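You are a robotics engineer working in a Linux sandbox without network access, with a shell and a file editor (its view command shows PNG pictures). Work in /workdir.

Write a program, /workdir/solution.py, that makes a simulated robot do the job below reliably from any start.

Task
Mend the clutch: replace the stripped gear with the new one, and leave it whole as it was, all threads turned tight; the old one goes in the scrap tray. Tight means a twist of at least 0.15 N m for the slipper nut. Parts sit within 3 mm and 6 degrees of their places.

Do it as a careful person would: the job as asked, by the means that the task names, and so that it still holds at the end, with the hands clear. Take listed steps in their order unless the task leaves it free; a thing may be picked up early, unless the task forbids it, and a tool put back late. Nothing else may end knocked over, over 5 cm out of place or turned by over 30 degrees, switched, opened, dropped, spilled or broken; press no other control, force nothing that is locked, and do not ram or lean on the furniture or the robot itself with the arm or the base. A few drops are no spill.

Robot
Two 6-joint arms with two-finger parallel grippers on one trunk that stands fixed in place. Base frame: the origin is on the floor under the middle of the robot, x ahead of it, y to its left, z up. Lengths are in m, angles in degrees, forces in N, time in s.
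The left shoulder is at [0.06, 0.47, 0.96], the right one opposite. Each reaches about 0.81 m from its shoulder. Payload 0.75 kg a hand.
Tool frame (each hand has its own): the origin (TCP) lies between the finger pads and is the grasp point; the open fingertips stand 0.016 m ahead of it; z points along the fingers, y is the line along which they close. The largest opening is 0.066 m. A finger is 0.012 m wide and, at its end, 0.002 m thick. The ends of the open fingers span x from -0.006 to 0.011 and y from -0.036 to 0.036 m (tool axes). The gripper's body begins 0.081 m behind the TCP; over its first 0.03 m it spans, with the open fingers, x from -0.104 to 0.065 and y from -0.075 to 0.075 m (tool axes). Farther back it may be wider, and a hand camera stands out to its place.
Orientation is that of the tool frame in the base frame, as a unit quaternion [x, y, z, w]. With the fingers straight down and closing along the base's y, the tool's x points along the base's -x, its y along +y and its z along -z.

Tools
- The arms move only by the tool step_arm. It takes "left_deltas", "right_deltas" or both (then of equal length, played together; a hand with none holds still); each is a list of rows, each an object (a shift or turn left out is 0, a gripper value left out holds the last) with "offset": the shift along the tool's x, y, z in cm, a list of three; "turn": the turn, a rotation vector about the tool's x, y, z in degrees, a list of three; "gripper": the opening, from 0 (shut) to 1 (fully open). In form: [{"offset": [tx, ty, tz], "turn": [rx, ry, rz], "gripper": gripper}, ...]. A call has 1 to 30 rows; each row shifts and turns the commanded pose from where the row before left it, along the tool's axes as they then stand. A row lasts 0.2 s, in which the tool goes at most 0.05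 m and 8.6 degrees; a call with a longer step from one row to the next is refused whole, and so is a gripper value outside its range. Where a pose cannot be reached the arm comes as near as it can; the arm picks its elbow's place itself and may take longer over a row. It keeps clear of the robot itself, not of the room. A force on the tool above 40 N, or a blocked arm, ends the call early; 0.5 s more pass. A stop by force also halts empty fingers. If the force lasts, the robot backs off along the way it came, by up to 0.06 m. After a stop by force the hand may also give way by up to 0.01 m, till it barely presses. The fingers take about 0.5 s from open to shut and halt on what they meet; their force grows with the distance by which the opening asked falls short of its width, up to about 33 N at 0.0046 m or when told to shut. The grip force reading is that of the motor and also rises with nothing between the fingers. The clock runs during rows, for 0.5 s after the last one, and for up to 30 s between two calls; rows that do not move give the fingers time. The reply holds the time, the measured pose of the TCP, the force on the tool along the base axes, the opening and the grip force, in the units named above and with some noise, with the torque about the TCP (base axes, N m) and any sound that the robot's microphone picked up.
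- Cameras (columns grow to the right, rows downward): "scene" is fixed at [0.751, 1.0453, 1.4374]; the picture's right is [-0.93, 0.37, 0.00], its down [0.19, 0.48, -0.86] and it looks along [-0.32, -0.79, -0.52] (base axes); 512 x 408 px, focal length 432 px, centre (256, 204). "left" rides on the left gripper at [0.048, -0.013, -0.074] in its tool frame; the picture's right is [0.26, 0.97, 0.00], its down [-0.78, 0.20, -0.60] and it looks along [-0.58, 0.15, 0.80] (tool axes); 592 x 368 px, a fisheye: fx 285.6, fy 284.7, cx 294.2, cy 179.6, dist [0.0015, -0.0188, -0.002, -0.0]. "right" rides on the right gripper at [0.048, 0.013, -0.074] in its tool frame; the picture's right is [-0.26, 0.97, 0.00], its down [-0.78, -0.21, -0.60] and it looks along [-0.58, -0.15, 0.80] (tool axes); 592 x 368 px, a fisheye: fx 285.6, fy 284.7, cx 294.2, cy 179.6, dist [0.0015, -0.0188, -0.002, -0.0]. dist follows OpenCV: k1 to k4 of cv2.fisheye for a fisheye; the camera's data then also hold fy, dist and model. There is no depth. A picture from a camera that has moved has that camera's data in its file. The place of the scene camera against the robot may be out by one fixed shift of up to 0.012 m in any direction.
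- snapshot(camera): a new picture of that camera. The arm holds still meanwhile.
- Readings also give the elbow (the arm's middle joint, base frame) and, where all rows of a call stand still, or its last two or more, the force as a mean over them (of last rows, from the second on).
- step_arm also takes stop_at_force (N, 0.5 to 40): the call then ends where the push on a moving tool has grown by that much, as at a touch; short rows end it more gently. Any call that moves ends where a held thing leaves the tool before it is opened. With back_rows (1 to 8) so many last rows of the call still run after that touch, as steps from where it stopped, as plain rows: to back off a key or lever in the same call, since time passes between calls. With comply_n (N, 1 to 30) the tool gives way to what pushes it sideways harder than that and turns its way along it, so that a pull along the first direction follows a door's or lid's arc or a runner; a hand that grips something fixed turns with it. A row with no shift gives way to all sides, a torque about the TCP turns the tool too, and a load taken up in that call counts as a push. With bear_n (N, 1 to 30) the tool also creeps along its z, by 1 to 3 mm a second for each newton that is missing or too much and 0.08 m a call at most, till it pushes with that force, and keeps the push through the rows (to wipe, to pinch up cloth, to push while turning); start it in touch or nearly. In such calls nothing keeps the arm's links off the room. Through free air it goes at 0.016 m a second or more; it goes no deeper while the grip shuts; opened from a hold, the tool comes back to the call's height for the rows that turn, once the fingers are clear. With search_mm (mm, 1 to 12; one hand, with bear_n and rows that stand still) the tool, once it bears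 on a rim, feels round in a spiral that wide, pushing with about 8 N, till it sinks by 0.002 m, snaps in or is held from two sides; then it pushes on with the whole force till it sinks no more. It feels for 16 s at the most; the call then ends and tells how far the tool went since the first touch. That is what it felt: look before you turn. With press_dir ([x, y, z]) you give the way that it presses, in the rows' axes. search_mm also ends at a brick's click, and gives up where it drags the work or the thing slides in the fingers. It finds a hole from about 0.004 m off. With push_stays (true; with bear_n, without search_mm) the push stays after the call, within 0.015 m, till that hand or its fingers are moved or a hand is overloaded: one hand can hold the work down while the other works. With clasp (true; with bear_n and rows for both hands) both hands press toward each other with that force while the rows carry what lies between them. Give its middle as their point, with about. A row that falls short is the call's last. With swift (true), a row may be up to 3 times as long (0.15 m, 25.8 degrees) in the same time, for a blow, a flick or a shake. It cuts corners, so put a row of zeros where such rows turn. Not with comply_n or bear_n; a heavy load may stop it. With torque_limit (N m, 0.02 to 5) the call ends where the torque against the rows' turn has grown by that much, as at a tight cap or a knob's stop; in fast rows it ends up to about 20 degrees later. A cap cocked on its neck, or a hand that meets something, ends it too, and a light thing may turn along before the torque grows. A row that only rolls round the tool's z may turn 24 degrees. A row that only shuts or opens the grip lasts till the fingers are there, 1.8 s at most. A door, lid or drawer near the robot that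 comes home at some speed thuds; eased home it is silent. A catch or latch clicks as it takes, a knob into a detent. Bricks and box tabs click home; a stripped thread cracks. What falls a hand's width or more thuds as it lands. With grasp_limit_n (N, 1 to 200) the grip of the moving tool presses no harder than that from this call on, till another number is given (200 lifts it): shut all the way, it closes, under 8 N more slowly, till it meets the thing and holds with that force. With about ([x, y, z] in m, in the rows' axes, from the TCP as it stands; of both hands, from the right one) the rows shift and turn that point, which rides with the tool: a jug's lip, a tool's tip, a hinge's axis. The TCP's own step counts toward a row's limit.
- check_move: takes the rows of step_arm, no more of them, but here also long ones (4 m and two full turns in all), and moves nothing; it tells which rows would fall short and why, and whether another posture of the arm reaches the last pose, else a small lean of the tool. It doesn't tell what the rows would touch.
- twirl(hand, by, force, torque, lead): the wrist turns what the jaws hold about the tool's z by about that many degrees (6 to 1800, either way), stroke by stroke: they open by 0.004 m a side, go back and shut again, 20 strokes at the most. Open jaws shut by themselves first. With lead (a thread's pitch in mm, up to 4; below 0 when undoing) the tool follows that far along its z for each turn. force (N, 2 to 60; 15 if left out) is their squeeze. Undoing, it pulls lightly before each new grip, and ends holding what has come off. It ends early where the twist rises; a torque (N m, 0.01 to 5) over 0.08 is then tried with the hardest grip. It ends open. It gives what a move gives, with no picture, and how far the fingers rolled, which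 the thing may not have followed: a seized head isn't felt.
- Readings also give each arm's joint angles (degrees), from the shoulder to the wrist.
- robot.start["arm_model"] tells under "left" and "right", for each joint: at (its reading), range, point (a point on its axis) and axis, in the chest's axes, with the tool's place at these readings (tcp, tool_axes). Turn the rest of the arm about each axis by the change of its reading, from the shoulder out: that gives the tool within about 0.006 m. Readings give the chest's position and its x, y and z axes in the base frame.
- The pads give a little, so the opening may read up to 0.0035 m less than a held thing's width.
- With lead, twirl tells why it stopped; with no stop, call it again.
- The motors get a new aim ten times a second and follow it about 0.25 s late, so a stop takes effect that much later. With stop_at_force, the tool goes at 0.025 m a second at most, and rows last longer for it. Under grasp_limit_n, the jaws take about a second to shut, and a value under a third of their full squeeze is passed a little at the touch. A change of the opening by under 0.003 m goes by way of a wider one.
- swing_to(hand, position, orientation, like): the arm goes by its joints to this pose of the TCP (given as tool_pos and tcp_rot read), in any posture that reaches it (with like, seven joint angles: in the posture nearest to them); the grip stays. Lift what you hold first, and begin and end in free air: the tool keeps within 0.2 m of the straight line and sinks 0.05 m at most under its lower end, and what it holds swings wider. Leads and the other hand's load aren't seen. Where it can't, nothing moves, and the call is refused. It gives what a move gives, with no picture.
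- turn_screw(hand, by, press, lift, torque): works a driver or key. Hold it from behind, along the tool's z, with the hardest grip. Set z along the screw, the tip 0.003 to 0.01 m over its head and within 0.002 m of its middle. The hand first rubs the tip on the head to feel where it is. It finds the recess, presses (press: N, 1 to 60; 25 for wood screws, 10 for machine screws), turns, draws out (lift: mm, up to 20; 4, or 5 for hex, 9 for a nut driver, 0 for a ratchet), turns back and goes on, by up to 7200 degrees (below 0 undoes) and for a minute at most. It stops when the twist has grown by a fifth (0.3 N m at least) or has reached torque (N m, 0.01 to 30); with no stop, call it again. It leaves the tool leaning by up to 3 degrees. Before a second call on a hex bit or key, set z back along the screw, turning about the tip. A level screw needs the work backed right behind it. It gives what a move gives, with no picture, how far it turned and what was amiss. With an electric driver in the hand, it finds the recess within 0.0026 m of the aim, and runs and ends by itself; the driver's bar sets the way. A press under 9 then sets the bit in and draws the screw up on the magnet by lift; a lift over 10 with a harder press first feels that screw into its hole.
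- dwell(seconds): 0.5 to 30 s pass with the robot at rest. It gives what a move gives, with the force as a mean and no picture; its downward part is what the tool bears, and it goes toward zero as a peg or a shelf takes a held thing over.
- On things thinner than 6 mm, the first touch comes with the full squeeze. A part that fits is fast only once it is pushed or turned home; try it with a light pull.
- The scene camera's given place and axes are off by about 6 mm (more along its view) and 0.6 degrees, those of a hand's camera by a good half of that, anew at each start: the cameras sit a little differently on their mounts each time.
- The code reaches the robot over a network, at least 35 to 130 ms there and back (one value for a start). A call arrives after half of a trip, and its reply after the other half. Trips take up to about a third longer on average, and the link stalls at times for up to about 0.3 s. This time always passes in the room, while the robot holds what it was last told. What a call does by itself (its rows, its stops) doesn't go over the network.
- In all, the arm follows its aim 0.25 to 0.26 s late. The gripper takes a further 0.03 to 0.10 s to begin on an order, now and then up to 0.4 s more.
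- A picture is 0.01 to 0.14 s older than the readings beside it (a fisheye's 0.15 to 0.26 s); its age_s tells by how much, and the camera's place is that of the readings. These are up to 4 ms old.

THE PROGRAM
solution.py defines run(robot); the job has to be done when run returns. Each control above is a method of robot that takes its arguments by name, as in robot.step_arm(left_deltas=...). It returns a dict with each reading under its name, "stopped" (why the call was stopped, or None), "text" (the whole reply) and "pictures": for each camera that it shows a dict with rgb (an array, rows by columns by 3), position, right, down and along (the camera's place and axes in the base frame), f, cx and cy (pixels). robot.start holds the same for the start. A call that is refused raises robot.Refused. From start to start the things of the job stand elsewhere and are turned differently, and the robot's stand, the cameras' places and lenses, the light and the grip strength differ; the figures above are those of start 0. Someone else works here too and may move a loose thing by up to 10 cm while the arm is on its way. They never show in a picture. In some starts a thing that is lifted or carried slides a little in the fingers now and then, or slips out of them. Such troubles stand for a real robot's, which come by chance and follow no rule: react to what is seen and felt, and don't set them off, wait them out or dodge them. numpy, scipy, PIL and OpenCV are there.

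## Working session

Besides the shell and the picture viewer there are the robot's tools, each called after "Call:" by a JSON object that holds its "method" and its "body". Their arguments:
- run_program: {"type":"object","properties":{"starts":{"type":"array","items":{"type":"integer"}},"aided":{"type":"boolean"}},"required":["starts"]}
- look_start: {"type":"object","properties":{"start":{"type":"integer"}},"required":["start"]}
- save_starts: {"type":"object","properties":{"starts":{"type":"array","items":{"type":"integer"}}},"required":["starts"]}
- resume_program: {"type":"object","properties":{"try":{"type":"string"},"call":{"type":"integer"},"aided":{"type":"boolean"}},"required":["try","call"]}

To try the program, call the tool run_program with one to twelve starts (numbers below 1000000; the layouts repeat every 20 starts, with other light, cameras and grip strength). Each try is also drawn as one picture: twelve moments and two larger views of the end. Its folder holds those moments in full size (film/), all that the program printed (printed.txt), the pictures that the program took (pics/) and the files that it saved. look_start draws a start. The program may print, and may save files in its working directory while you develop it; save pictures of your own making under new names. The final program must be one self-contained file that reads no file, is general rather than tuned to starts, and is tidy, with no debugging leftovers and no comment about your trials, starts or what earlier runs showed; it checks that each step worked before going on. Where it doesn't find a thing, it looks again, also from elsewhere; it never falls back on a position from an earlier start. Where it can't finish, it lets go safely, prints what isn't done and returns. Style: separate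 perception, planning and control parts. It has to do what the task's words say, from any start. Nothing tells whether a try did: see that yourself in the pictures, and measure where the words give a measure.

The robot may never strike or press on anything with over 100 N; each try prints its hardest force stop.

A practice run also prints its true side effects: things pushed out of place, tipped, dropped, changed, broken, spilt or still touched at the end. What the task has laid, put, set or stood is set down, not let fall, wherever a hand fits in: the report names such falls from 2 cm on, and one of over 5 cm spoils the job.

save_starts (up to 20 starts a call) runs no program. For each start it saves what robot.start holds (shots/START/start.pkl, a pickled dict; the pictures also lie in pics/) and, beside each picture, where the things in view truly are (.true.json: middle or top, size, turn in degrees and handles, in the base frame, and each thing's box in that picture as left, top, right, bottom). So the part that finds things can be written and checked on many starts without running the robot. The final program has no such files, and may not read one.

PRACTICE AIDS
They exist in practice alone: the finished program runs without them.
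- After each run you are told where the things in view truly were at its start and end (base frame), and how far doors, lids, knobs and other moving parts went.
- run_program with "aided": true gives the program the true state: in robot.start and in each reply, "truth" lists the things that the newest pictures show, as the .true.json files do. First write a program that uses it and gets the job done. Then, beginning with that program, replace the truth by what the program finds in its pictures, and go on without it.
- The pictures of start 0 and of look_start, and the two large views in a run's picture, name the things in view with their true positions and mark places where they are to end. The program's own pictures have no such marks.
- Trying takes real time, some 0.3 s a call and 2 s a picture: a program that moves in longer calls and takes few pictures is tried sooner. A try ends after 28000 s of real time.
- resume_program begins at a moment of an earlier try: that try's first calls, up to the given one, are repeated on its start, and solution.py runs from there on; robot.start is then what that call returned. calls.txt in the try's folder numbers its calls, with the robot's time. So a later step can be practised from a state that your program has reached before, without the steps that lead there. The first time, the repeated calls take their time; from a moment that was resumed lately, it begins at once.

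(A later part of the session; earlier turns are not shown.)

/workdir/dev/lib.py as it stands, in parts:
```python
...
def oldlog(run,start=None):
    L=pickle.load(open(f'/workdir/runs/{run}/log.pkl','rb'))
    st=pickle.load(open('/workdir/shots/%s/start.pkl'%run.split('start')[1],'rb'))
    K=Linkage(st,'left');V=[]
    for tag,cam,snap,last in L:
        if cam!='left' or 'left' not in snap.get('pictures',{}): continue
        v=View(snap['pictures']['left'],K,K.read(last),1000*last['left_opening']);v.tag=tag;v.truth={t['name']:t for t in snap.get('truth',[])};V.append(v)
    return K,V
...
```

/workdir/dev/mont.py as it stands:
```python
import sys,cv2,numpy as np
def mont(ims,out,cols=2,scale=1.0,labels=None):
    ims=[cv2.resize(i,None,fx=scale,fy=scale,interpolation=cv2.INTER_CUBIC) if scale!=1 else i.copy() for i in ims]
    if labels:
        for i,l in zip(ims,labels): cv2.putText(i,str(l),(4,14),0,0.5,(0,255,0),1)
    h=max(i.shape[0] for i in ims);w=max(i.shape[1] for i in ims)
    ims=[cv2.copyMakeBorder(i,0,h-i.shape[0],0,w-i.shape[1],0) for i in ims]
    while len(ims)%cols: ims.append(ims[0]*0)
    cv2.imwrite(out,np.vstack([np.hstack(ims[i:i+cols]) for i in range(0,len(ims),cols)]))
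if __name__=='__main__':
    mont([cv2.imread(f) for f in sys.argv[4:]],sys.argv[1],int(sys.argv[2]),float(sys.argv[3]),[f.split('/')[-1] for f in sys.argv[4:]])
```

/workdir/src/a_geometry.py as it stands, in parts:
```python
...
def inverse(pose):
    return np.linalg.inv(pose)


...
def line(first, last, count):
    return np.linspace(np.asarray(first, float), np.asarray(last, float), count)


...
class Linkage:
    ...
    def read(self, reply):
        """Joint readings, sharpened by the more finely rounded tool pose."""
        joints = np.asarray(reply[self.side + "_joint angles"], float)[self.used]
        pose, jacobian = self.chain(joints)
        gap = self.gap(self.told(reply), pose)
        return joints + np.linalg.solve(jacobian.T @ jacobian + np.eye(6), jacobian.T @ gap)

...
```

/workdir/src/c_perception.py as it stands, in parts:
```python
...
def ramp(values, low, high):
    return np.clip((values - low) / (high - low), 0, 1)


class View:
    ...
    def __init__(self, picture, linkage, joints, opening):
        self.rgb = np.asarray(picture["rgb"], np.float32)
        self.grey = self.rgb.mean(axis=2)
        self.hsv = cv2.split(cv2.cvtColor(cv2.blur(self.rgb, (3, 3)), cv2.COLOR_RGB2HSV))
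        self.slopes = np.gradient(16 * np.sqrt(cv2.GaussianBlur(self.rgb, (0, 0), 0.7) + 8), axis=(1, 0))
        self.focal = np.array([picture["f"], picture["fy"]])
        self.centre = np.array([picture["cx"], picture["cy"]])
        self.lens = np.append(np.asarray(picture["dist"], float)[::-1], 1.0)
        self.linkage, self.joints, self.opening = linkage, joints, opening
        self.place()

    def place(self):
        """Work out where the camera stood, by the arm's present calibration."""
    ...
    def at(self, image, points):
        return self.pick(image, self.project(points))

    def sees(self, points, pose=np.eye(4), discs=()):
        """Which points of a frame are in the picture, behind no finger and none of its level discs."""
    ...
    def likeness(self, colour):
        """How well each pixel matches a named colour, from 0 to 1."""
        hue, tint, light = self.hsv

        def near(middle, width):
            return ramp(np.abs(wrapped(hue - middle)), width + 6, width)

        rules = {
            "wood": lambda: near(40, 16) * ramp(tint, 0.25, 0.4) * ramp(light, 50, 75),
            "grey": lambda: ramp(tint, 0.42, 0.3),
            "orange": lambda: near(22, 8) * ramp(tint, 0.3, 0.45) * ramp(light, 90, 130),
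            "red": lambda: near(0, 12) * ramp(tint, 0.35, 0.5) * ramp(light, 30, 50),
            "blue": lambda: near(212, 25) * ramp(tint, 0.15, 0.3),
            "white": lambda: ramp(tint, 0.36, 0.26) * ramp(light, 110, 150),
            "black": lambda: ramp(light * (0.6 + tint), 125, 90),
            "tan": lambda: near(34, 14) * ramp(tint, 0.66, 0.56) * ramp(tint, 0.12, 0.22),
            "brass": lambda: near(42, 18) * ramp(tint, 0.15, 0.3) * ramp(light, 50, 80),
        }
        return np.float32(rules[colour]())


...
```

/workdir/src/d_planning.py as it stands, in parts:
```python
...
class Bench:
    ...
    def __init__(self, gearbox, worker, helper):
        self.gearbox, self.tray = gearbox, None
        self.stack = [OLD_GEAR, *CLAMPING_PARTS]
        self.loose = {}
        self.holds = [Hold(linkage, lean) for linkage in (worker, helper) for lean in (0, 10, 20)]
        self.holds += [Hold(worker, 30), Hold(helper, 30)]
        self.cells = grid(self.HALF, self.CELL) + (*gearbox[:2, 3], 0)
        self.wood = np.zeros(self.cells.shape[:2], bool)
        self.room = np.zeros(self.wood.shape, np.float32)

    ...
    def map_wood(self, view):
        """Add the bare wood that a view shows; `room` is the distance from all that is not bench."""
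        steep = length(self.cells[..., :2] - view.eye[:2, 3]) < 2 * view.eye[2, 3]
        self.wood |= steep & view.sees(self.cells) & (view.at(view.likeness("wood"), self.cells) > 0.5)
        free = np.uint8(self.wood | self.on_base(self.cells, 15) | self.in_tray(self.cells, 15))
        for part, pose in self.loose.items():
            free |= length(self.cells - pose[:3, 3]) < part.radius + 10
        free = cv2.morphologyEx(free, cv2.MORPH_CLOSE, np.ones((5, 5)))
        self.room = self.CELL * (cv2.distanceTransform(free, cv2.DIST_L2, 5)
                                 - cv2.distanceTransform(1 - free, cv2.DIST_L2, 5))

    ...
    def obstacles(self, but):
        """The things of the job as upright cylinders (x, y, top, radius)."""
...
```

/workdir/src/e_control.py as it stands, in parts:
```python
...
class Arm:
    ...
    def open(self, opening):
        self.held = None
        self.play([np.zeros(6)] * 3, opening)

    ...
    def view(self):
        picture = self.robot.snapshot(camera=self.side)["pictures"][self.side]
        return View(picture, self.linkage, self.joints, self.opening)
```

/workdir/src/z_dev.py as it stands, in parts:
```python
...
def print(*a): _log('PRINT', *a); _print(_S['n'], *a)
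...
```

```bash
                return gearbox, [fit.view for fit in boxes]
            boxes.pop(disagreement.argmax())
        raise Mishap(f"the {arm.side} camera's views of the gearbox do not agree")

    def survey(self):
        for arm in self.arms.values():
            arm.rise(300)
        gearbox = self.spot_gearbox()
        self.worker, helper = sorted(self.arms.values(), key=lambda arm: length(arm.linkage.outward(gearbox[:, 3])))
        self.take_turn(self.worker)
        gearbox, views = self.calibrate(self.worker, gearbox, [OLD_GEAR, *CLAMPING_PARTS])
        self.bench = Bench(gearbox, self.worker.linkage, helper.linkage)
        for view in views:
            self.take_stock(view)
        self.search(lambda view: self.bench.tray is not None and NEW_GEAR in self.bench.loose,
                    gearbox[:3, 3], "the scrap tray or the new gear", least=3)

    def use(self, linkage):
        """Give the work to an arm, calibrating it first if need be."""
        arm = self.arms[linkage.side]
        self.take_turn(arm)
        if not arm.calibrated:
            self.calibrate(arm, self.bench.gearbox, self.bench.stack)
        return arm

    # ---------------------------------------------------------- keeping track

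    def take_stock(self, view):
        """Bring the places of the tray and of the loose parts up to date."""
        bench = self.bench
        tray = find_tray(view)
        if tray is not None:
            bench.tray = tray
        for part in (OLD_GEAR, NEW_GEAR, *CLAMPING_PARTS):
            if part not in bench.stack and part != self.arm.held:
                self.sight(view, part)
        bench.map_wood(view)

    def sight(self, view, part):
        """Look for a loose part, first where it was; True if it is seen."""
        bench, known = self.bench, self.bench.loose.get(part)
        if known is None:
            fit = find_part(view, part, view.eye[:2, 3], 300)
        elif view.sees(carry(known, circle(part.radius, part.height)), discs=bench.obstacles(part)).all():
            fit = (find_part(view, part, known[:2, 3], 12, bench.floor(known[:3, 3]))
                   or find_part(view, part, known[:2, 3], 130))
        else:
            fit = None
        if fit:
            bench.loose[part] = fit.pose
        return bool(fit)

    def search(self, found, around, name, least=1):
        """Look at a place, then all round it, till a view shows what is sought."""
        arm = self.arm
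        outward = bearing(arm.linkage.outward(around))
        ring = [(0, 0), (170, 0), (200, -45), (170, 60), (280, -25), (150, -100), (150, 130), (120, 180), (280, 20)]
        for count, (radius, angle) in enumerate(ring, 1):
            target = carry(shift(*around[:2]) @ turn(z=outward + angle), (radius, 0, 0))
            arm.travel(viewpoint(arm.linkage, target, 270, np.clip(angle, -60, 60)), None if arm.held else WIDEST)
            view = arm.view()
            self.take_stock(view)
            if count >= least and found(view):
                return
        raise Mishap(f"{name} is nowhere to be seen")

    def track_gearbox(self, view):
        """Measure the gearbox anew; True if it still stands about where it stood."""
        bench, hiding = self.bench, []
        before = levelled(bench.gearbox)
        if self.arm.held:
            hiding = part_discs(self.arm.held, inverse(before) @ view.tool @ self.in_hand, 3.0)
        stack = [part for part in bench.stack if part != NUT]
        if NUT in bench.stack:
            hiding += part_discs(NUT, shift(z=NUT.seat + 3), 3.0)
        fit = fit_gearbox(view, before, STANDING_SPREAD, stack, hiding)
        if fit.support > SURE:
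            bench.gearbox = fit.pose
        return fit.support > SURE

    def refind_gearbox(self):
        def found(view):
            gearbox = find_gearbox(view, self.bench.stack, STANDING_SPREAD)
            if gearbox is not None:
                self.bench.gearbox = gearbox
            return gearbox is not None

        self.search(found, self.bench.shaft(0), "the gearbox")

    def over_shaft(self, part, opening=None):
        """Bring the working hand over the shaft, measure the gearbox and return the view."""
        arm, bench = self.use(self.worker.linkage), self.bench
        for _ in range(3):
            arm.travel(grasp_pose(part, bench.shaft(SHAFT_TOP + 14), self.shaft_yaw()), opening)
            view = arm.view()
            if self.track_gearbox(view):
                return view
            self.refind_gearbox()
        raise Mishap("the gearbox cannot be measured from above")

    def shaft_yaw(self):
        """The hand's yaw at the shaft: its fingers close across the line to the pinion."""
        yaw = heading(self.bench.gearbox) - 10
        spin = wrapped(yaw - bearing(self.worker.linkage.outward(self.bench.shaft(0))))
        return yaw if abs(spin) < 120 else yaw + 180

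    def height_on_shaft(self, view, part):
        """How far above its seat a part is seen on the shaft; None if it is not there."""
        play = 0.1 + (part.bore - 3) / 2
        fits = [fit_part(view, part, shift(*self.bench.shaft(part.seat + rise)), (play, play, 1.5, 0.5, 0.5, 0.1), 1)
                for rise in (0, 3, 6)]
        best = max(fits, key=lambda fit: fit.support)
        return best.pose[2, 3] - self.bench.shaft(part.seat)[2] if best.support > SURE else None

    # ---------------------------------------------------------- taking and putting

    def seize(self, part, place, tool):
        """Close on a part that stands at a place, and note how it lies in the hand."""
        arm = self.arm
        arm.settle(tool)
        arm.grip(part)
        self.in_hand = inverse(arm.tool) @ shift(*place) @ turn(z=heading(tool) + 180)
        self.in_hand[1, 3] = 0

    def take_from_shaft(self, part):
        view = self.over_shaft(part, jaw_opening(part))
        arm, bench = self.arm, self.bench
        if self.height_on_shaft(view, part) is None:
            raise Mishap(f"the {part.name} is not seen on the shaft")
        place = bench.shaft(part.seat + THREAD_LENGTH * (part == NUT))
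        tool = grasp_pose(part, place, self.shaft_yaw())
        arm.move(shift(z=part.height) @ tool, 8.0)
        self.seize(part, place, tool)
        clear = SHAFT_TOP + 6 - place[2]
        for height in np.linspace(0, clear, int(clear / 6) + 2)[1:]:
            arm.glide(shift(z=height) @ tool, 3.0)
            if tool[2, 3] + height - arm.tool[2, 3] > 6:
                arm.glide(tool, 3.0)
                arm.open(jaw_opening(part))
                raise Mishap(f"the {part.name} does not slide off the shaft")
        bench.stack.remove(part)

    def take_from_bench(self, part, goal):
        """Pick up a loose part, with a last look from close by; returns the hold."""
        bench = self.bench
        for _ in range(TRIES):
            self.locate(part)
            place = bench.loose[part][:3, 3]
            hold, _ = bench.next_leg(part, goal, bench.holds_at(part, place))
            arm = self.use(hold.linkage)
            grasp = bench.grasp(part, place, hold)
            if grasp is None:
                continue
            arm.travel(shift(z=HOVER) @ grasp[0], max(jaw_opening(part), 2 * part.radius))
            self.confirm(part)
            moved = bench.loose[part][:3, 3] - place
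            if length(moved) < 5:
                break
        else:
            raise Mishap(f"the {part.name} is not found in one place twice")
        tool = shift(*moved) @ grasp[0]
        arm.move(shift(z=part.height) @ tool, 8.0, opening=jaw_opening(part))
        arm.settle(shift(z=2) @ tool, 1.0)
        touching = shift(z=part.discs[-1][1] - part.grip_height) @ tool
        level = arm.feel_down(touching)
        if abs(level) > 4:
            raise Mishap(f"the fingers touched {level:.0f} mm from the height of the bench")
        self.seize(part, place + moved + (0, 0, level), shift(z=level) @ tool)
        del bench.loose[part]
        arm.glide(shift(z=HOVER) @ tool, 8.0)
        return hold

    def confirm(self, part):
        """Look at a loose part from where the hand is, and search for it if it has gone."""
        last = self.bench.loose[part][:3, 3]
        if not self.sight(self.arm.view(), part):
            del self.bench.loose[part]
            self.locate(part, last)

    def locate(self, part, around=None):
        if part not in self.bench.loose:
            self.search(lambda view: part in self.bench.loose,
                        self.arm.tool[:3, 3] if around is None else around, f"the {part.name}")

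    def set_down(self, part, goal, hold):
        """Set the held part down on the bench or in the tray, after a look at the spot."""
        arm, bench = self.arm, self.bench
        for _ in range(TRIES):
            _, spot = bench.next_leg(part, goal, [hold])
            for_tray = bench.in_tray(spot)
            tool = bench.grasp(part, spot, hold)[0]
            arm.travel(arm.linkage.drawn_in(shift(z=TRAVEL_HEIGHT - tool[2, 3]) @ tool))
            self.take_stock(arm.view())
            if length(bench.tray[:2, 3] - spot[:2]) < 5 if for_tray else bench.is_free(part, spot):
                break
        else:
            raise Mishap(f"no spot stays free for the {part.name}")
        arm.move(shift(z=HOVER) @ tool, 20.0)
        arm.move(shift(z=5) @ tool, 6.0)
        level = arm.feel_down(tool)
        if abs(level) > 7:
            raise Mishap(f"the {part.name} touched down {level:.0f} mm from the height expected")
        arm.open(min(jaw_opening(part), part.width + 9))
        bench.loose[part] = shift(*spot)
        arm.move(shift(z=HOVER) @ tool, 8.0, pause=2)
        self.confirm(part)

    def measure_held(self, view, part):
        fit = fit_part(view, part, view.tool @ self.in_hand, (2, 0.3, 0.5, 0.5, 1.5, 0.1), 2)
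        if fit.support < SURE:
            raise Mishap(f"the {part.name} does not lie in the fingers as it was taken")
        self.in_hand = inverse(view.tool) @ fit.pose

    def put_on_shaft(self, part):
        """Slide the held part down the shaft till it rests on its seat."""
        arm, bench = self.arm, self.bench
        seat = part.seat + THREAD_LENGTH * (part == NUT)
        for aside in [(0, 0, 0), (0, 0, 0), *circle(1.0, count=6)]:
            self.measure_held(self.over_shaft(part), part)
            tip = shift(*bench.shaft(SHAFT_TOP)) @ turn(z=self.shaft_yaw()) @ shift(*aside) @ inverse(self.in_hand)
            arm.settle(shift(z=3) @ tip, 0.3)
            seated = shift(z=seat - SHAFT_TOP) @ tip
            level = arm.feel_down(seated)
            if level < 2.0:
                break
            arm.glide(shift(z=6) @ tip, 3.0)
        else:
            raise Mishap(f"the {part.name} stops {level:.0f} mm above its seat")
        arm.open(jaw_opening(part))
        bench.stack.append(part)
        arm.move(shift(z=10) @ tip, 8.0)
        height = self.height_on_shaft(self.over_shaft(part), part)
        if height is None or abs(height - seat + part.seat) > 3:
            raise Mishap(f"the {part.name} is not seen on its seat")

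    def bring(self, part, goal):
        """Take a part to its goal, by way of the bench where one hold cannot do it."""
        bench = self.bench
        for _ in range(TRIES):
            if (part in bench.stack or part in bench.loose) and bench.whereabouts(part) == goal:
                return
            if part in bench.stack:
                hold = bench.holds[0]
                self.take_from_shaft(part)
            else:
                hold = self.take_from_bench(part, goal)
            if goal == SHAFT and hold == bench.holds[0]:
                self.put_on_shaft(part)
            else:
                self.set_down(part, goal, hold)
        raise Mishap(f"the {part.name} does not get {goal}")

    # ---------------------------------------------------------- the nut

    def wind_up(self, sense):
        """Turn the open hand back for a stroke (sense 1 tightens); returns the nut's height over its seat."""
        arm = self.arm
        arm.open(jaw_opening(NUT))
        spin = wrapped(heading(arm.tool) + 180 - bearing(arm.linkage.outward(self.bench.shaft(0))))
        arm.roll(spin - sense * STROKE / 2)
        arm.play([np.zeros(6)])
        view = arm.view()
        height = self.height_on_shaft(view, NUT) if self.track_gearbox(view) else None
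        if height is None:
            raise Mishap("the nut is not seen on the shaft")
        return height

    def grip_nut(self, height, force):
        """Grip the nut with the wrist's axis on the shaft's."""
        arm = self.arm
        place = self.bench.shaft(NUT.seat + np.clip(height, 0, THREAD_LENGTH) + 1.5 + FINGERTIP[2])
        arm.settle(shift(*place) @ downward(heading(arm.tool) + 180))
        arm.grip(NUT, force)

    def unscrew(self):
        self.over_shaft(NUT, jaw_opening(NUT))
        spare = 1
        for _ in range(16):
            height = self.wind_up(-1)
            if height > THREAD_LENGTH - 0.7:
                if not spare:
                    return
                spare -= 1
            self.grip_nut(height, 200 if height < 1 else 20)
            self.arm.roll(-STROKE, -THREAD_PITCH)
        raise Mishap("the nut does not rise off its thread")

    def tighten(self):
        self.over_shaft(NUT, jaw_opening(NUT))
        arm, idle = self.arm, []
        for _ in range(16):
            height = self.wind_up(1)
            self.grip_nut(height, 200 if height < 2.5 else 20)
            left = STROKE
            if height > 1.8:
                arm.roll(STROKE, 2 * THREAD_PITCH)
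                idle.append(arm.torque)
                continue
            while left > 0:
                step = 10 if arm.torque - np.median(idle) < 0.05 else 3
                arm.roll(step, step / 360 * THREAD_PITCH)
                left -= step
                if arm.torque - np.median(idle) > TIGHT:
                    arm.open(jaw_opening(NUT))
                    height = self.height_on_shaft(self.over_shaft(NUT), NUT)
                    if height is None or height > 1.5:
                        raise Mishap("the nut is tight above its seat")
                    return
        raise Mishap("the nut does not come tight")

    # ---------------------------------------------------------- the whole

    def recover(self):
        """Empty the hand without dropping anything, and lift it clear."""
        arm = self.arm
        arm.play([np.zeros(6)] * 3)
        part = arm.held
        if part and part not in self.bench.stack and abs(arm.opening - part.width) < 3:
            arm.rise(TRAVEL_HEIGHT)
            self.set_down(part, BENCH, Hold(arm.linkage, 0))
        elif part:
            arm.open(jaw_opening(part))
        arm.rise(TRAVEL_HEIGHT)

    def steps(self):
        yield "find the gearbox, the new gear and the scrap tray", self.survey
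        yield "unscrew the slipper nut", self.unscrew
        moves = [(part, BENCH) for part in reversed(CLAMPING_PARTS)]
        moves += [(OLD_GEAR, TRAY)] + [(part, SHAFT) for part in (NEW_GEAR, *CLAMPING_PARTS)]
        for part, goal in moves:
            yield f"put the {part.name} {goal}", lambda part=part, goal=goal: self.bring(part, goal)
        yield "tighten the slipper nut", self.tighten

    def mend(self):
        steps = list(self.steps())
        try:
            while steps:
                retrying(steps[0][1], self.recover)
                steps.pop(0)
            print("The clutch is mended.")
        except Mishap as mishap:
            print(f"Stopping, because {mishap}. Not done: {'; '.join(name for name, _ in steps)}.")
            self.recover()
        self.rest(self.arm)


def run(robot):
    Mechanic(robot).mend()
E
cat > src/z_dev.py <<'E'


# ---- development wrapper: traces calls and saves the views
import pickle as _pk, time as _time, traceback as _tb
np.set_printoptions(precision=2, suppress=True, linewidth=200)
_S = dict(n=0, t=0, truth=[], views=[], calls=[], depth=0, where=[])
_T = open('trace.txt', 'w')
_print = print
def _log(*a): _print('%4d %6.1f' % (_S['n'], _S['t']), ' ' * _S['depth'], *a, file=_T, flush=True)
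def print(*a): _log('PRINT', *a); _print(_S['n'], *a)
def _f(x):
    if isinstance(x, Part): return x.name
    if isinstance(x, Hold): return '%s/%d' % (x.linkage.side, x.lean)
    if isinstance(x, Fit): return 'Fit(%s %.2f)' % (untwist(x.pose), x.support)
    if isinstance(x, View): return 'v%d' % x.index
    if isinstance(x, (Arm, Linkage)): return x.side
    if isinstance(x, np.ndarray): return str(x[:3, 3] if x.shape == (4, 4) else x)
    if isinstance(x, (float, np.floating)): return '%.2f' % x
    if isinstance(x, (tuple, list)): return '(' + ','.join(map(_f, x[:4])) + ')'
    return str(x) if isinstance(x, (str, int, bool, np.bool_, type(None))) else ''
def _wrap(owner, name, enter=False, more=None):
    fn = owner[name] if isinstance(owner, dict) else owner.__dict__.get(name)
    if fn is None or isinstance(fn, staticmethod): return
    def w(*a, **k):
        n = _S['n']
        if enter: _log('>', name, *map(_f, a))
        _S['depth'] += 1; _S['where'].append(name)
        try: r = fn(*a, **k)
        finally: _S['depth'] -= 1; _S['where'].pop()
        if not enter or more: _log(name, *map(_f, a[:4]), '->', _f(r), '[%d]' % (_S['n'] - n), more(*a) if more else '')
        return r
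    if isinstance(owner, dict): owner[name] = w
    else: setattr(owner, name, w)
for _n in 'survey calibrate search refind_gearbox take_from_shaft take_from_bench set_down put_on_shaft bring unscrew tighten recover turn_upright inspect'.split(): _wrap(Mechanic, _n, True)
_wrap(Mechanic, 'height_on_shaft')
_wrap(Mechanic, 'track_gearbox', more=lambda m, v: '%s %s' % (untwist(m.bench.gearbox), m.bench.shaft(113)))
_wrap(Mechanic, 'measure_held', more=lambda m, *a: untwist(m.in_hand @ turn(y=180)))
_wrap(Mechanic, 'seize', more=lambda m, *a: '%s o=%.1f' % (untwist(m.in_hand @ turn(y=180)), m.arm.opening))
_wrap(Mechanic, 'take_stock', more=lambda m, *a: 'tray %s ' % _f(m.bench.tray) + ' '.join('%s%s' % (p.colour, np.round(q[:3, 3])) for p, q in m.bench.loose.items()))
_wrap(Mechanic, 'confirm', more=lambda m, p, *a: _f(m.bench.loose.get(p)))
_wrap(Arm, 'settle', more=lambda a, g, *r: a.linkage.gap(a.tool, g))
_wrap(Arm, 'feel_down', more=lambda a, g, *r: a.linkage.gap(a.tool, g))
_wrap(Arm, 'roll', more=lambda a, *r: 'T=%.2f o=%.1f q6=%.1f %s' % (a.torque, a.opening, a.joints[5], _f(a.tool)))
_cal = calibrate
def calibrate(K, b, f):
    r = _cal(K, b, f); _log('cal', K.offsets, untwist(inverse(K.given_mount) @ K.mount), untwist(r[0]), r[1], len(f)); return r
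_view = Arm.view
def _v(a):
    v = _view(a); v.index = len(_S['views']); K = a.linkage; m = _S['m']; b = m.bench
    pic = dict(_S['pic']); pic['rgb'] = cv2.imencode('.png', pic['rgb'])[1]
    _S['views'].append(dict(pic=pic, side=a.side, joints=v.joints, opening=v.opening, cal=(K.offsets, K.mount, K.base), truth=_S['truth'], n=_S['n'], where='/'.join(_S['where']),
        held=a.held and a.held.name, in_hand=m.in_hand, gearbox=b and b.gearbox, tray=b and b.tray, stack=b and [p.name for p in b.stack], loose=b and {p.name: q for p, q in b.loose.items()}))
    for t in _S['truth'] or []:
        key = (tuple(t.get('centre', t.get('top', ()))), t.get('tilt')); old = _S.setdefault('seen', {}).get(t['name'])
        if old and (np.abs(np.subtract(old[0], key[0])).max() > 0.0015 or abs((old[1] or 0) - (key[1] or 0)) > 1):
            _log('   TRUTH v%d' % v.index, t['name'], np.array(key[0]) * 1000 - (0, 0, 850), 'tilt', key[1]); old = None
        if not old: _S['seen'][t['name']] = key
    return v
Arm.view = _v
_glide = Arm.glide
def _g(a, goal, *r, **k):
    q0 = a.joints
    try: return _glide(a, goal, *r, **k)
    finally: _S['calls'].append(dict(n=_S['n'], side=a.side, where='/'.join(_S['where']), goal=goal, tool=a.tool, q0=q0, q=a.joints, cmd=a.command, bias=a.bias, slack=a.slack, F=_S['last'][a.side + '_ft_force'], o=a.opening))
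Arm.glide = _g
class _Robot:
    def __init__(s, r): s.r = r; s.start = r.start; s.Refused = r.Refused
    def __getattr__(s, name):
        def call(**k):
            r = getattr(s.r, name)(**k); _S['n'] += 1; _S['t'] = r.get('time_s', _S['t'])
            if name == 'snapshot': _S['pic'] = r['pictures'][k['camera']]; _S['truth'] = r.get('truth')
            else: _S['last'] = r
            snd = {k: v for k, v in r.items() if 'sound' in k or 'heard' in k}
            if r.get('stopped') or snd: _log('STOP', r.get('stopped'), snd)
            return r
        return call
def run(robot):
    t0 = _time.time(); _S['last'] = robot.start
    try:
        m = _S['m'] = Mechanic(_Robot(robot))
        globals().get('_experiment', Mechanic.mend)(m)
    except Exception:
        _log(_tb.format_exc()); _print(_tb.format_exc()[-600:])
    finally:
        _log('END real %.0f cpu %.0f views %d' % (_time.time() - t0, _time.process_time(), len(_S['views'])))
        _pk.dump(dict(start=dict(robot.start), views=_S['views'], calls=_S['calls'], cal={s: (a.linkage.offsets, a.linkage.mount, a.linkage.base) for s, a in _S['m'].arms.items()}), open('log.pkl', 'wb'))
E
cat > build.sh <<'E'
#!/bin/sh
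# build.sh [dev [extra files]] : concatenates src/ into solution.py
cd /workdir
if [ "$1" = dev ]; then shift; cat src/[a-y]*.py src/z_dev.py "$@" > solution.py; else cat src/[a-y]*.py > solution.py; fi
python -c "import ast;ast.parse(open('solution.py').read())"
E
chmod +x build.sh; sed -i 's/^TRIES = 6/TRIES = 3/' src/f_task.py; ./build.sh dev
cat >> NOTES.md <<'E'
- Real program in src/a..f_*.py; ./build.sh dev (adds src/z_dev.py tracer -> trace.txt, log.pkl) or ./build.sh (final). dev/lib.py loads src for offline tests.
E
cat > /tmp/a.py <<'E'
import sys;sys.path.insert(0,'dev')
from lib import *
import time
CAL=pickle.load(open('dev/cal.pkl','rb'));ims=[]
for run in list(CAL)[1:]:
    K,V=oldlog(run);K.offsets,K.mount,G=CAL[run];K.base=levelled(G)@inverse(G)@K.base
    class R: start=pickle.load(open('shots/%s/start.pkl'%run.split('start')[1],'rb'))
    m=Mechanic(R);m.bench=b=Bench(levelled(G),K,m.arms['right'].linkage);t=time.time();o=[]
    for v in V:
        v.place();m.take_stock(v);find_tray(v);o.append(v.dbg)
    print(run,np.array(o),b.tray[:2,3]-G[:2,3],{p.name:q[:2,3]-G[:2,3] for p,q in b.loose.items()},time.time()-t)
    for p in CLAMPING_PARTS[::-1]:
        h,s=b.next_leg(p,BENCH,b.holds[:1]);b.loose[p]=shift(*s);g=b.grasp(p,s,h);print('   ',p.name,s[:2]-G[:2,3],round(wrapped(heading(g[0])+180)),round(g[1]),end='')
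    h,s=b.next_leg(OLD_GEAR,TRAY,b.holds[:1]);print('\n    old',s[:2]-G[:2,3],[(h.linkage.side,h.lean) for h in b.holds_at(OLD_GEAR,carry(b.tray,(0,0,4)))])
    h,s=b.next_leg(NEW_GEAR,SHAFT,b.holds_at(NEW_GEAR,b.loose[NEW_GEAR][:3,3]));print('    new',h.linkage.side,h.lean,None if s is None else s[:2]-G[:2,3],time.time()-t)
    ims.append(np.uint8(np.dstack([np.clip(-b.room*3,0,255),np.clip(b.room*2,0,255),b.wood*120])))
mont(ims,'/tmp/m.png',3,1.5)
E
python /tmp/a.py
```

```text
012_start9 [0.19 0.53 0.42 0.41 0.56 0.2  0.17 0.21 0.67] [ -18.08 -274.04] {'new gear': array([131.47, -88.92])} 6.145357608795166
    slipper nut [-80. -70.] -67 28    spring retainer [  0. 100.] -47 28    spring [100.   0.] -47 28    pressure plate [110.  50.] -42 28
    old [-120. -130.] [('right', 0), ('right', 10), ('right', 20), ('right', 30)]
    new right 20 [-120. -120.] 10.69433856010437
012_start1 [0.36 0.6  0.74 0.63 0.22 0.25 0.29 0.31 0.25] [  33.41 -243.32] {'new gear': array([ -33.97, -107.88])} 6.522193431854248
    slipper nut [  0. 110.] -31 28    spring retainer [100.   0.] -36 28    spring [ 50. 100.] -29 28    pressure plate [110.  60.] -30 28
    old [-30. 170.] [('right', 0), ('right', 10), ('right', 20), ('right', 30)]
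    new left 0 None 11.243847370147705
012_start2 [0.24 0.63 0.79 0.36 0.54 0.21 0.17 0.26 0.56] [ -28.56 -275.11] {'new gear': array([ -26.8 , -149.76])} 6.247706890106201
    slipper nut [  0. 110.] -37 28    spring retainer [  10. -100.] -56 28    spring [100. -40.] -44 28    pressure plate [-70. -90.] -64 28
    old [-110. -200.] [('left', 20), ('right', 0), ('right', 10), ('right', 20), ('left', 30), ('right', 30)]
    new left 0 None 9.236135959625244
012_start3 [0.65 0.32 0.79 0.37 0.46 0.2  0.18 0.27 0.61] [ -49.15 -268.41] {'new gear': array([  82.45, -194.34])} 5.920856475830078
    slipper nut [110.   0.] -41 28    spring retainer [   0. -100.] -56 28    spring [  0. 100.] -56 28    pressure plate [110.  60.] -36 28
    old [ -60. -130.] [('right', 0), ('right', 10), ('right', 20), ('right', 30)]
    new right 0 [ -60. -130.] 10.042896032333374
012_start14 [0.69 0.87 0.78 0.77 0.52 0.45 0.33 0.38 0.5 ] [   9.58 -151.01] {'new gear': array([124.79, -64.13])} 5.248622179031372
    slipper nut [  0. 110.] -19 28    spring retainer [100.   0.] -28 28    spring [ 50. 100.] -18 28    pressure plate [110.  60.] -20 28
    old [   9.58 -151.01] [('left', 0), ('left', 10), ('left', 20), ('left', 30), ('right', 30)]
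    new left 0 None 7.253352165222168
012_start10 [0.57 0.23 0.76 0.55 0.36 0.2  0.17 0.25 0.38] [   8.21 -238.3 ] {'new gear': array([ 125.32, -199.21])} 6.308395624160767
    slipper nut [110.   0.] -41 28    spring retainer [   0. -100.] -56 28    spring [-20. 100.] -42 28    pressure plate [110.  60.] -36 28
    old [ -60. -140.] [('right', 0), ('right', 10), ('right', 20), ('left', 30), ('right', 30)]
    new right 10 [ -60. -110.] 10.042336702346802
```

View /tmp/m.png

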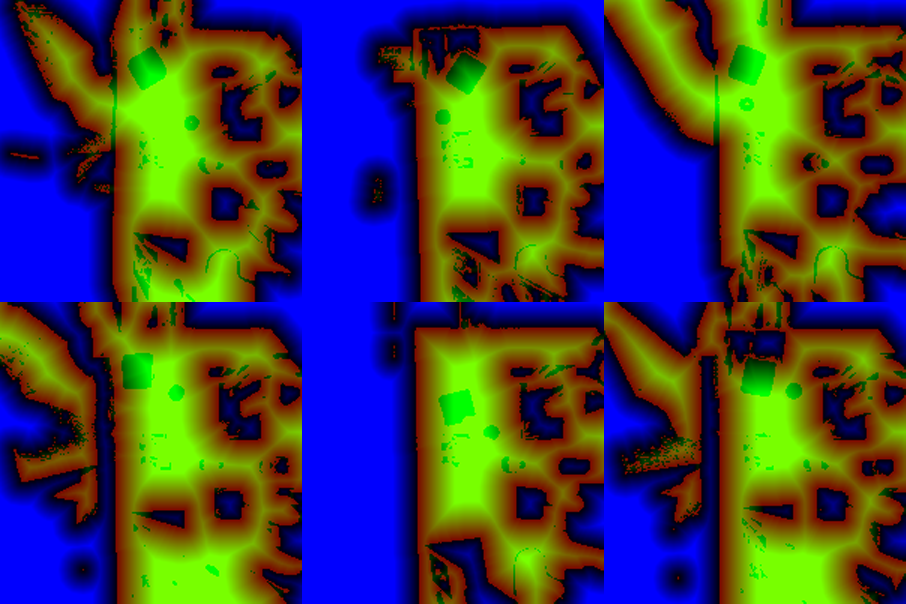

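```bash
cd /workdir && cat > /tmp/b.py <<'E'
import sys;sys.path.insert(0,'dev')
from lib import *
CAL=pickle.load(open('dev/cal.pkl','rb'))
for run in list(CAL):
    K,V=oldlog(run);K.offsets,K.mount,G=CAL[run];K.base=inverse(G)@K.base
    R={'wood':np.vstack([line((-70,90,0),(130,120,0),40),line((100,100,0),(100,-20,0),20),line((-70,-90,0),(130,-330,0),10)]),'leaf':line((-50,230,50),(50,300,200),30),'floor':line((-140,-100,0),(-200,-300,0),30)}
    o=[]
    for k,P in R.items():
        a=[]
        for v in V[:9]:
            v.place();a.append(np.stack([v.at(c,P) for c in v.hsv],1)[v.sees(P)])
        a=np.vstack(a)*(1,100,1);o.append(k+' '+' '.join('%d-%d-%d'%tuple(x) for x in np.percentile(a,(15,50,85),axis=0).T))
    print(run[4:],*o,sep=' | ')
E
python /tmp/b.py
```

```text
start0 | wood 33-35-39 53-66-70 213-238-254 | leaf 26-27-30 36-38-41 84-135-161 | floor 24-25-26 26-26-26 75-88-98
start9 | wood 33-35-36 61-68-71 188-207-237 | leaf 27-29-32 24-41-53 114-139-167 | floor 24-26-28 34-35-37 56-100-127
start1 | wood 34-40-46 43-55-62 243-252-254 | leaf 25-28-33 20-33-60 194-222-239 | floor 9-11-20 37-54-58 53-145-204
start2 | wood 32-33-34 64-70-73 158-174-191 | leaf 25-27-28 41-45-63 41-97-114 | floor 25-26-27 38-39-39 66-79-92
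start3 | wood 33-36-39 61-66-70 231-252-254 | leaf 24-29-31 39-44-53 64-155-188 | floor 12-14-26 38-49-65 29-61-146
start14 | wood 33-36-37 63-67-70 185-206-223 | leaf 34-34-35 18-27-67 124-156-178 | floor 12-17-27 30-38-58 18-38-90
start10 | wood 31-34-36 57-66-70 214-234-252 | leaf 22-26-28 38-40-61 73-141-190 | floor 12-13-23 40-58-65 39-114-217
```

```bash
cd /workdir && python - <<'E'
s=open('src/c_perception.py').read()
s=s.replace('''near(40, 16) * ramp(tint, 0.25, 0.4) * ramp(light, 50, 75)''','''near(44, 13) * ramp(tint + np.maximum(light - 210, 0) / 300, 0.47, 0.57) * ramp(light, 70, 100)''')
s=s.replace('''        return np.float32(rules[colour]())''','''        if colour not in self.colours:
            self.colours[colour] = np.float32(rules[colour]())
        return self.colours[colour]''').replace("        self.slopes =","        self.colours = {}\n        self.slopes =")
open('src/c_perception.py','w').write(s)
s=open('src/d_planning.py').read()
s=s.replace("self.wood = np.zeros(self.cells.shape[:2], bool)","self.votes = np.zeros(self.cells.shape[:2])").replace("np.zeros(self.wood.shape","np.zeros(self.votes.shape")
s=s.replace('''        self.wood |= steep & view.sees(self.cells) & (view.at(view.likeness("wood"), self.cells) > 0.5)
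        free = np.uint8(self.wood |''','''        seen = steep & view.sees(self.cells, discs=[disc for disc in self.obstacles(None) if disc[3] > 5])
        self.votes += seen * (view.at(view.likeness("wood"), self.cells) - 0.35)
        free = np.uint8((self.votes > 0) |''')
open('src/d_planning.py','w').write(s)
E
sed -i 's/b.wood\*120/(b.votes>0)*120/' /tmp/a.py; cp /tmp/a.py dev/t_plan.py; python /tmp/a.py | grep -v start; ./build.sh dev
```

```text
Traceback (most recent call last):
  File "/tmp/a.py", line 11, in <module>
    print(run,np.array(o),b.tray[:2,3]-G[:2,3],{p.name:q[:2,3]-G[:2,3] for p,q in b.loose.items()},time.time()-t)
                          ~~~~~~^^^^^^
TypeError: 'NoneType' object is not subscriptable
```

Call:
{"method": "run_program", "body": {"starts": [14], "aided": true}}

```text
start 14: the program ran to its end; ended at 1058 s after 896 calls; force stops 0; side effects: none; picture: runs/013_start14/film.png
truly, at the start (base frame, m): new gear middle [0.493, 0.197, 0.854], turned -61.0 degrees; pressure plate middle [0.368, 0.26, 0.925], turned -90.0 degrees; slipper nut middle [0.368, 0.26, 0.958], turned -90.0 degrees; stripped gear middle [0.368, 0.26, 0.915], turned -90.0 degrees; scrap tray top [0.379, 0.116, 0.854], turned -104.0 degrees; steering wheel middle [0.566, 0.406, 1.002], turned to 0.0 degrees (shut 0.0, open 35.0); gearbox middle [0.378, 0.26, 0.906], turned -90.0 degrees; steering trim knob middle [0.607, 0.418, 1.043], turned to -0.0 degrees (shut -90.0, open 90.0); transmitter power switch middle [0.607, 0.467, 1.042], slid to 0.0 (shut 0.0, open 0.008); radio transmitter middle [0.61, 0.432, 0.966], turned -90.0 degrees; scrap tray middle [0.379, 0.116, 0.86], turned -104.0 degrees; yellow-ringed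 spare front wheel middle [0.56, 0.3, 0.867], turned -90.0 degrees
truly, at the end (base frame, m): new gear middle [0.367, 0.26, 0.915], turned 61.0 degrees; pressure plate middle [0.368, 0.26, 0.925], turned -98.0 degrees; slipper nut middle [0.368, 0.26, 0.958], turned -108.0 degrees; stripped gear middle [0.378, 0.116, 0.858], turned -129.0 degrees; scrap tray top [0.379, 0.116, 0.854], turned -104.0 degrees; gearbox middle [0.378, 0.26, 0.906], turned -90.0 degrees; steering wheel middle [0.566, 0.406, 1.002], turned to 0.0 degrees (shut 0.0, open 35.0); scrap tray middle [0.379, 0.116, 0.86], turned -104.0 degrees; radio transmitter middle [0.61, 0.432, 0.966], turned -90.0 degrees; throttle trigger middle [0.61, 0.459, 0.951], turned to -0.0 degrees (shut 0.0, open 24.0); yellow-ringed spare front wheel middle [0.56, 0.3, 0.867], turned -90.0 degrees; truing lever middle [0.626, 0.153, 1.005], turned to -0.0 degrees (shut 0.0, open 28.0)
truly, parts that move: steering wheel turns from 0 (shut) to 35 (open) degrees: 0 at the start, 0 to 0 on the way, 0 at the end; steering trim knob turns from -90 (shut) to 90 (open) degrees: -0 at the start, -0 to -0 on the way, -0 at the end; transmitter power switch slides from 0 (shut) to 8 (open) mm: 0 at the start, 0 to 0 on the way, 0 at the end; truing lever turns from 0 (shut) to 28 (open) degrees: -0 at the start, -0 to -0 on the way, -0 at the end; truer arbor turns from 0 (shut) to 360 (open) degrees: -0 at the start, -0 to -0 on the way, -0 at the end; truer switch slides from 0 (shut) to 12 (open) mm: 0 at the start, 0 to 0 on the way, 0 at the end; throttle trigger turns from 0 (shut) to 24 (open) degrees: -0 at the start, -0 to -0 on the way, -0 at the end
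501 Trying again, because the left hand stays 1.0 mm off its goal.
581 Trying again, because the pressure plate is not seen on its seat.
695 Trying again, because the spring retainer is not seen on its seat.
893 The clutch is mended.
```

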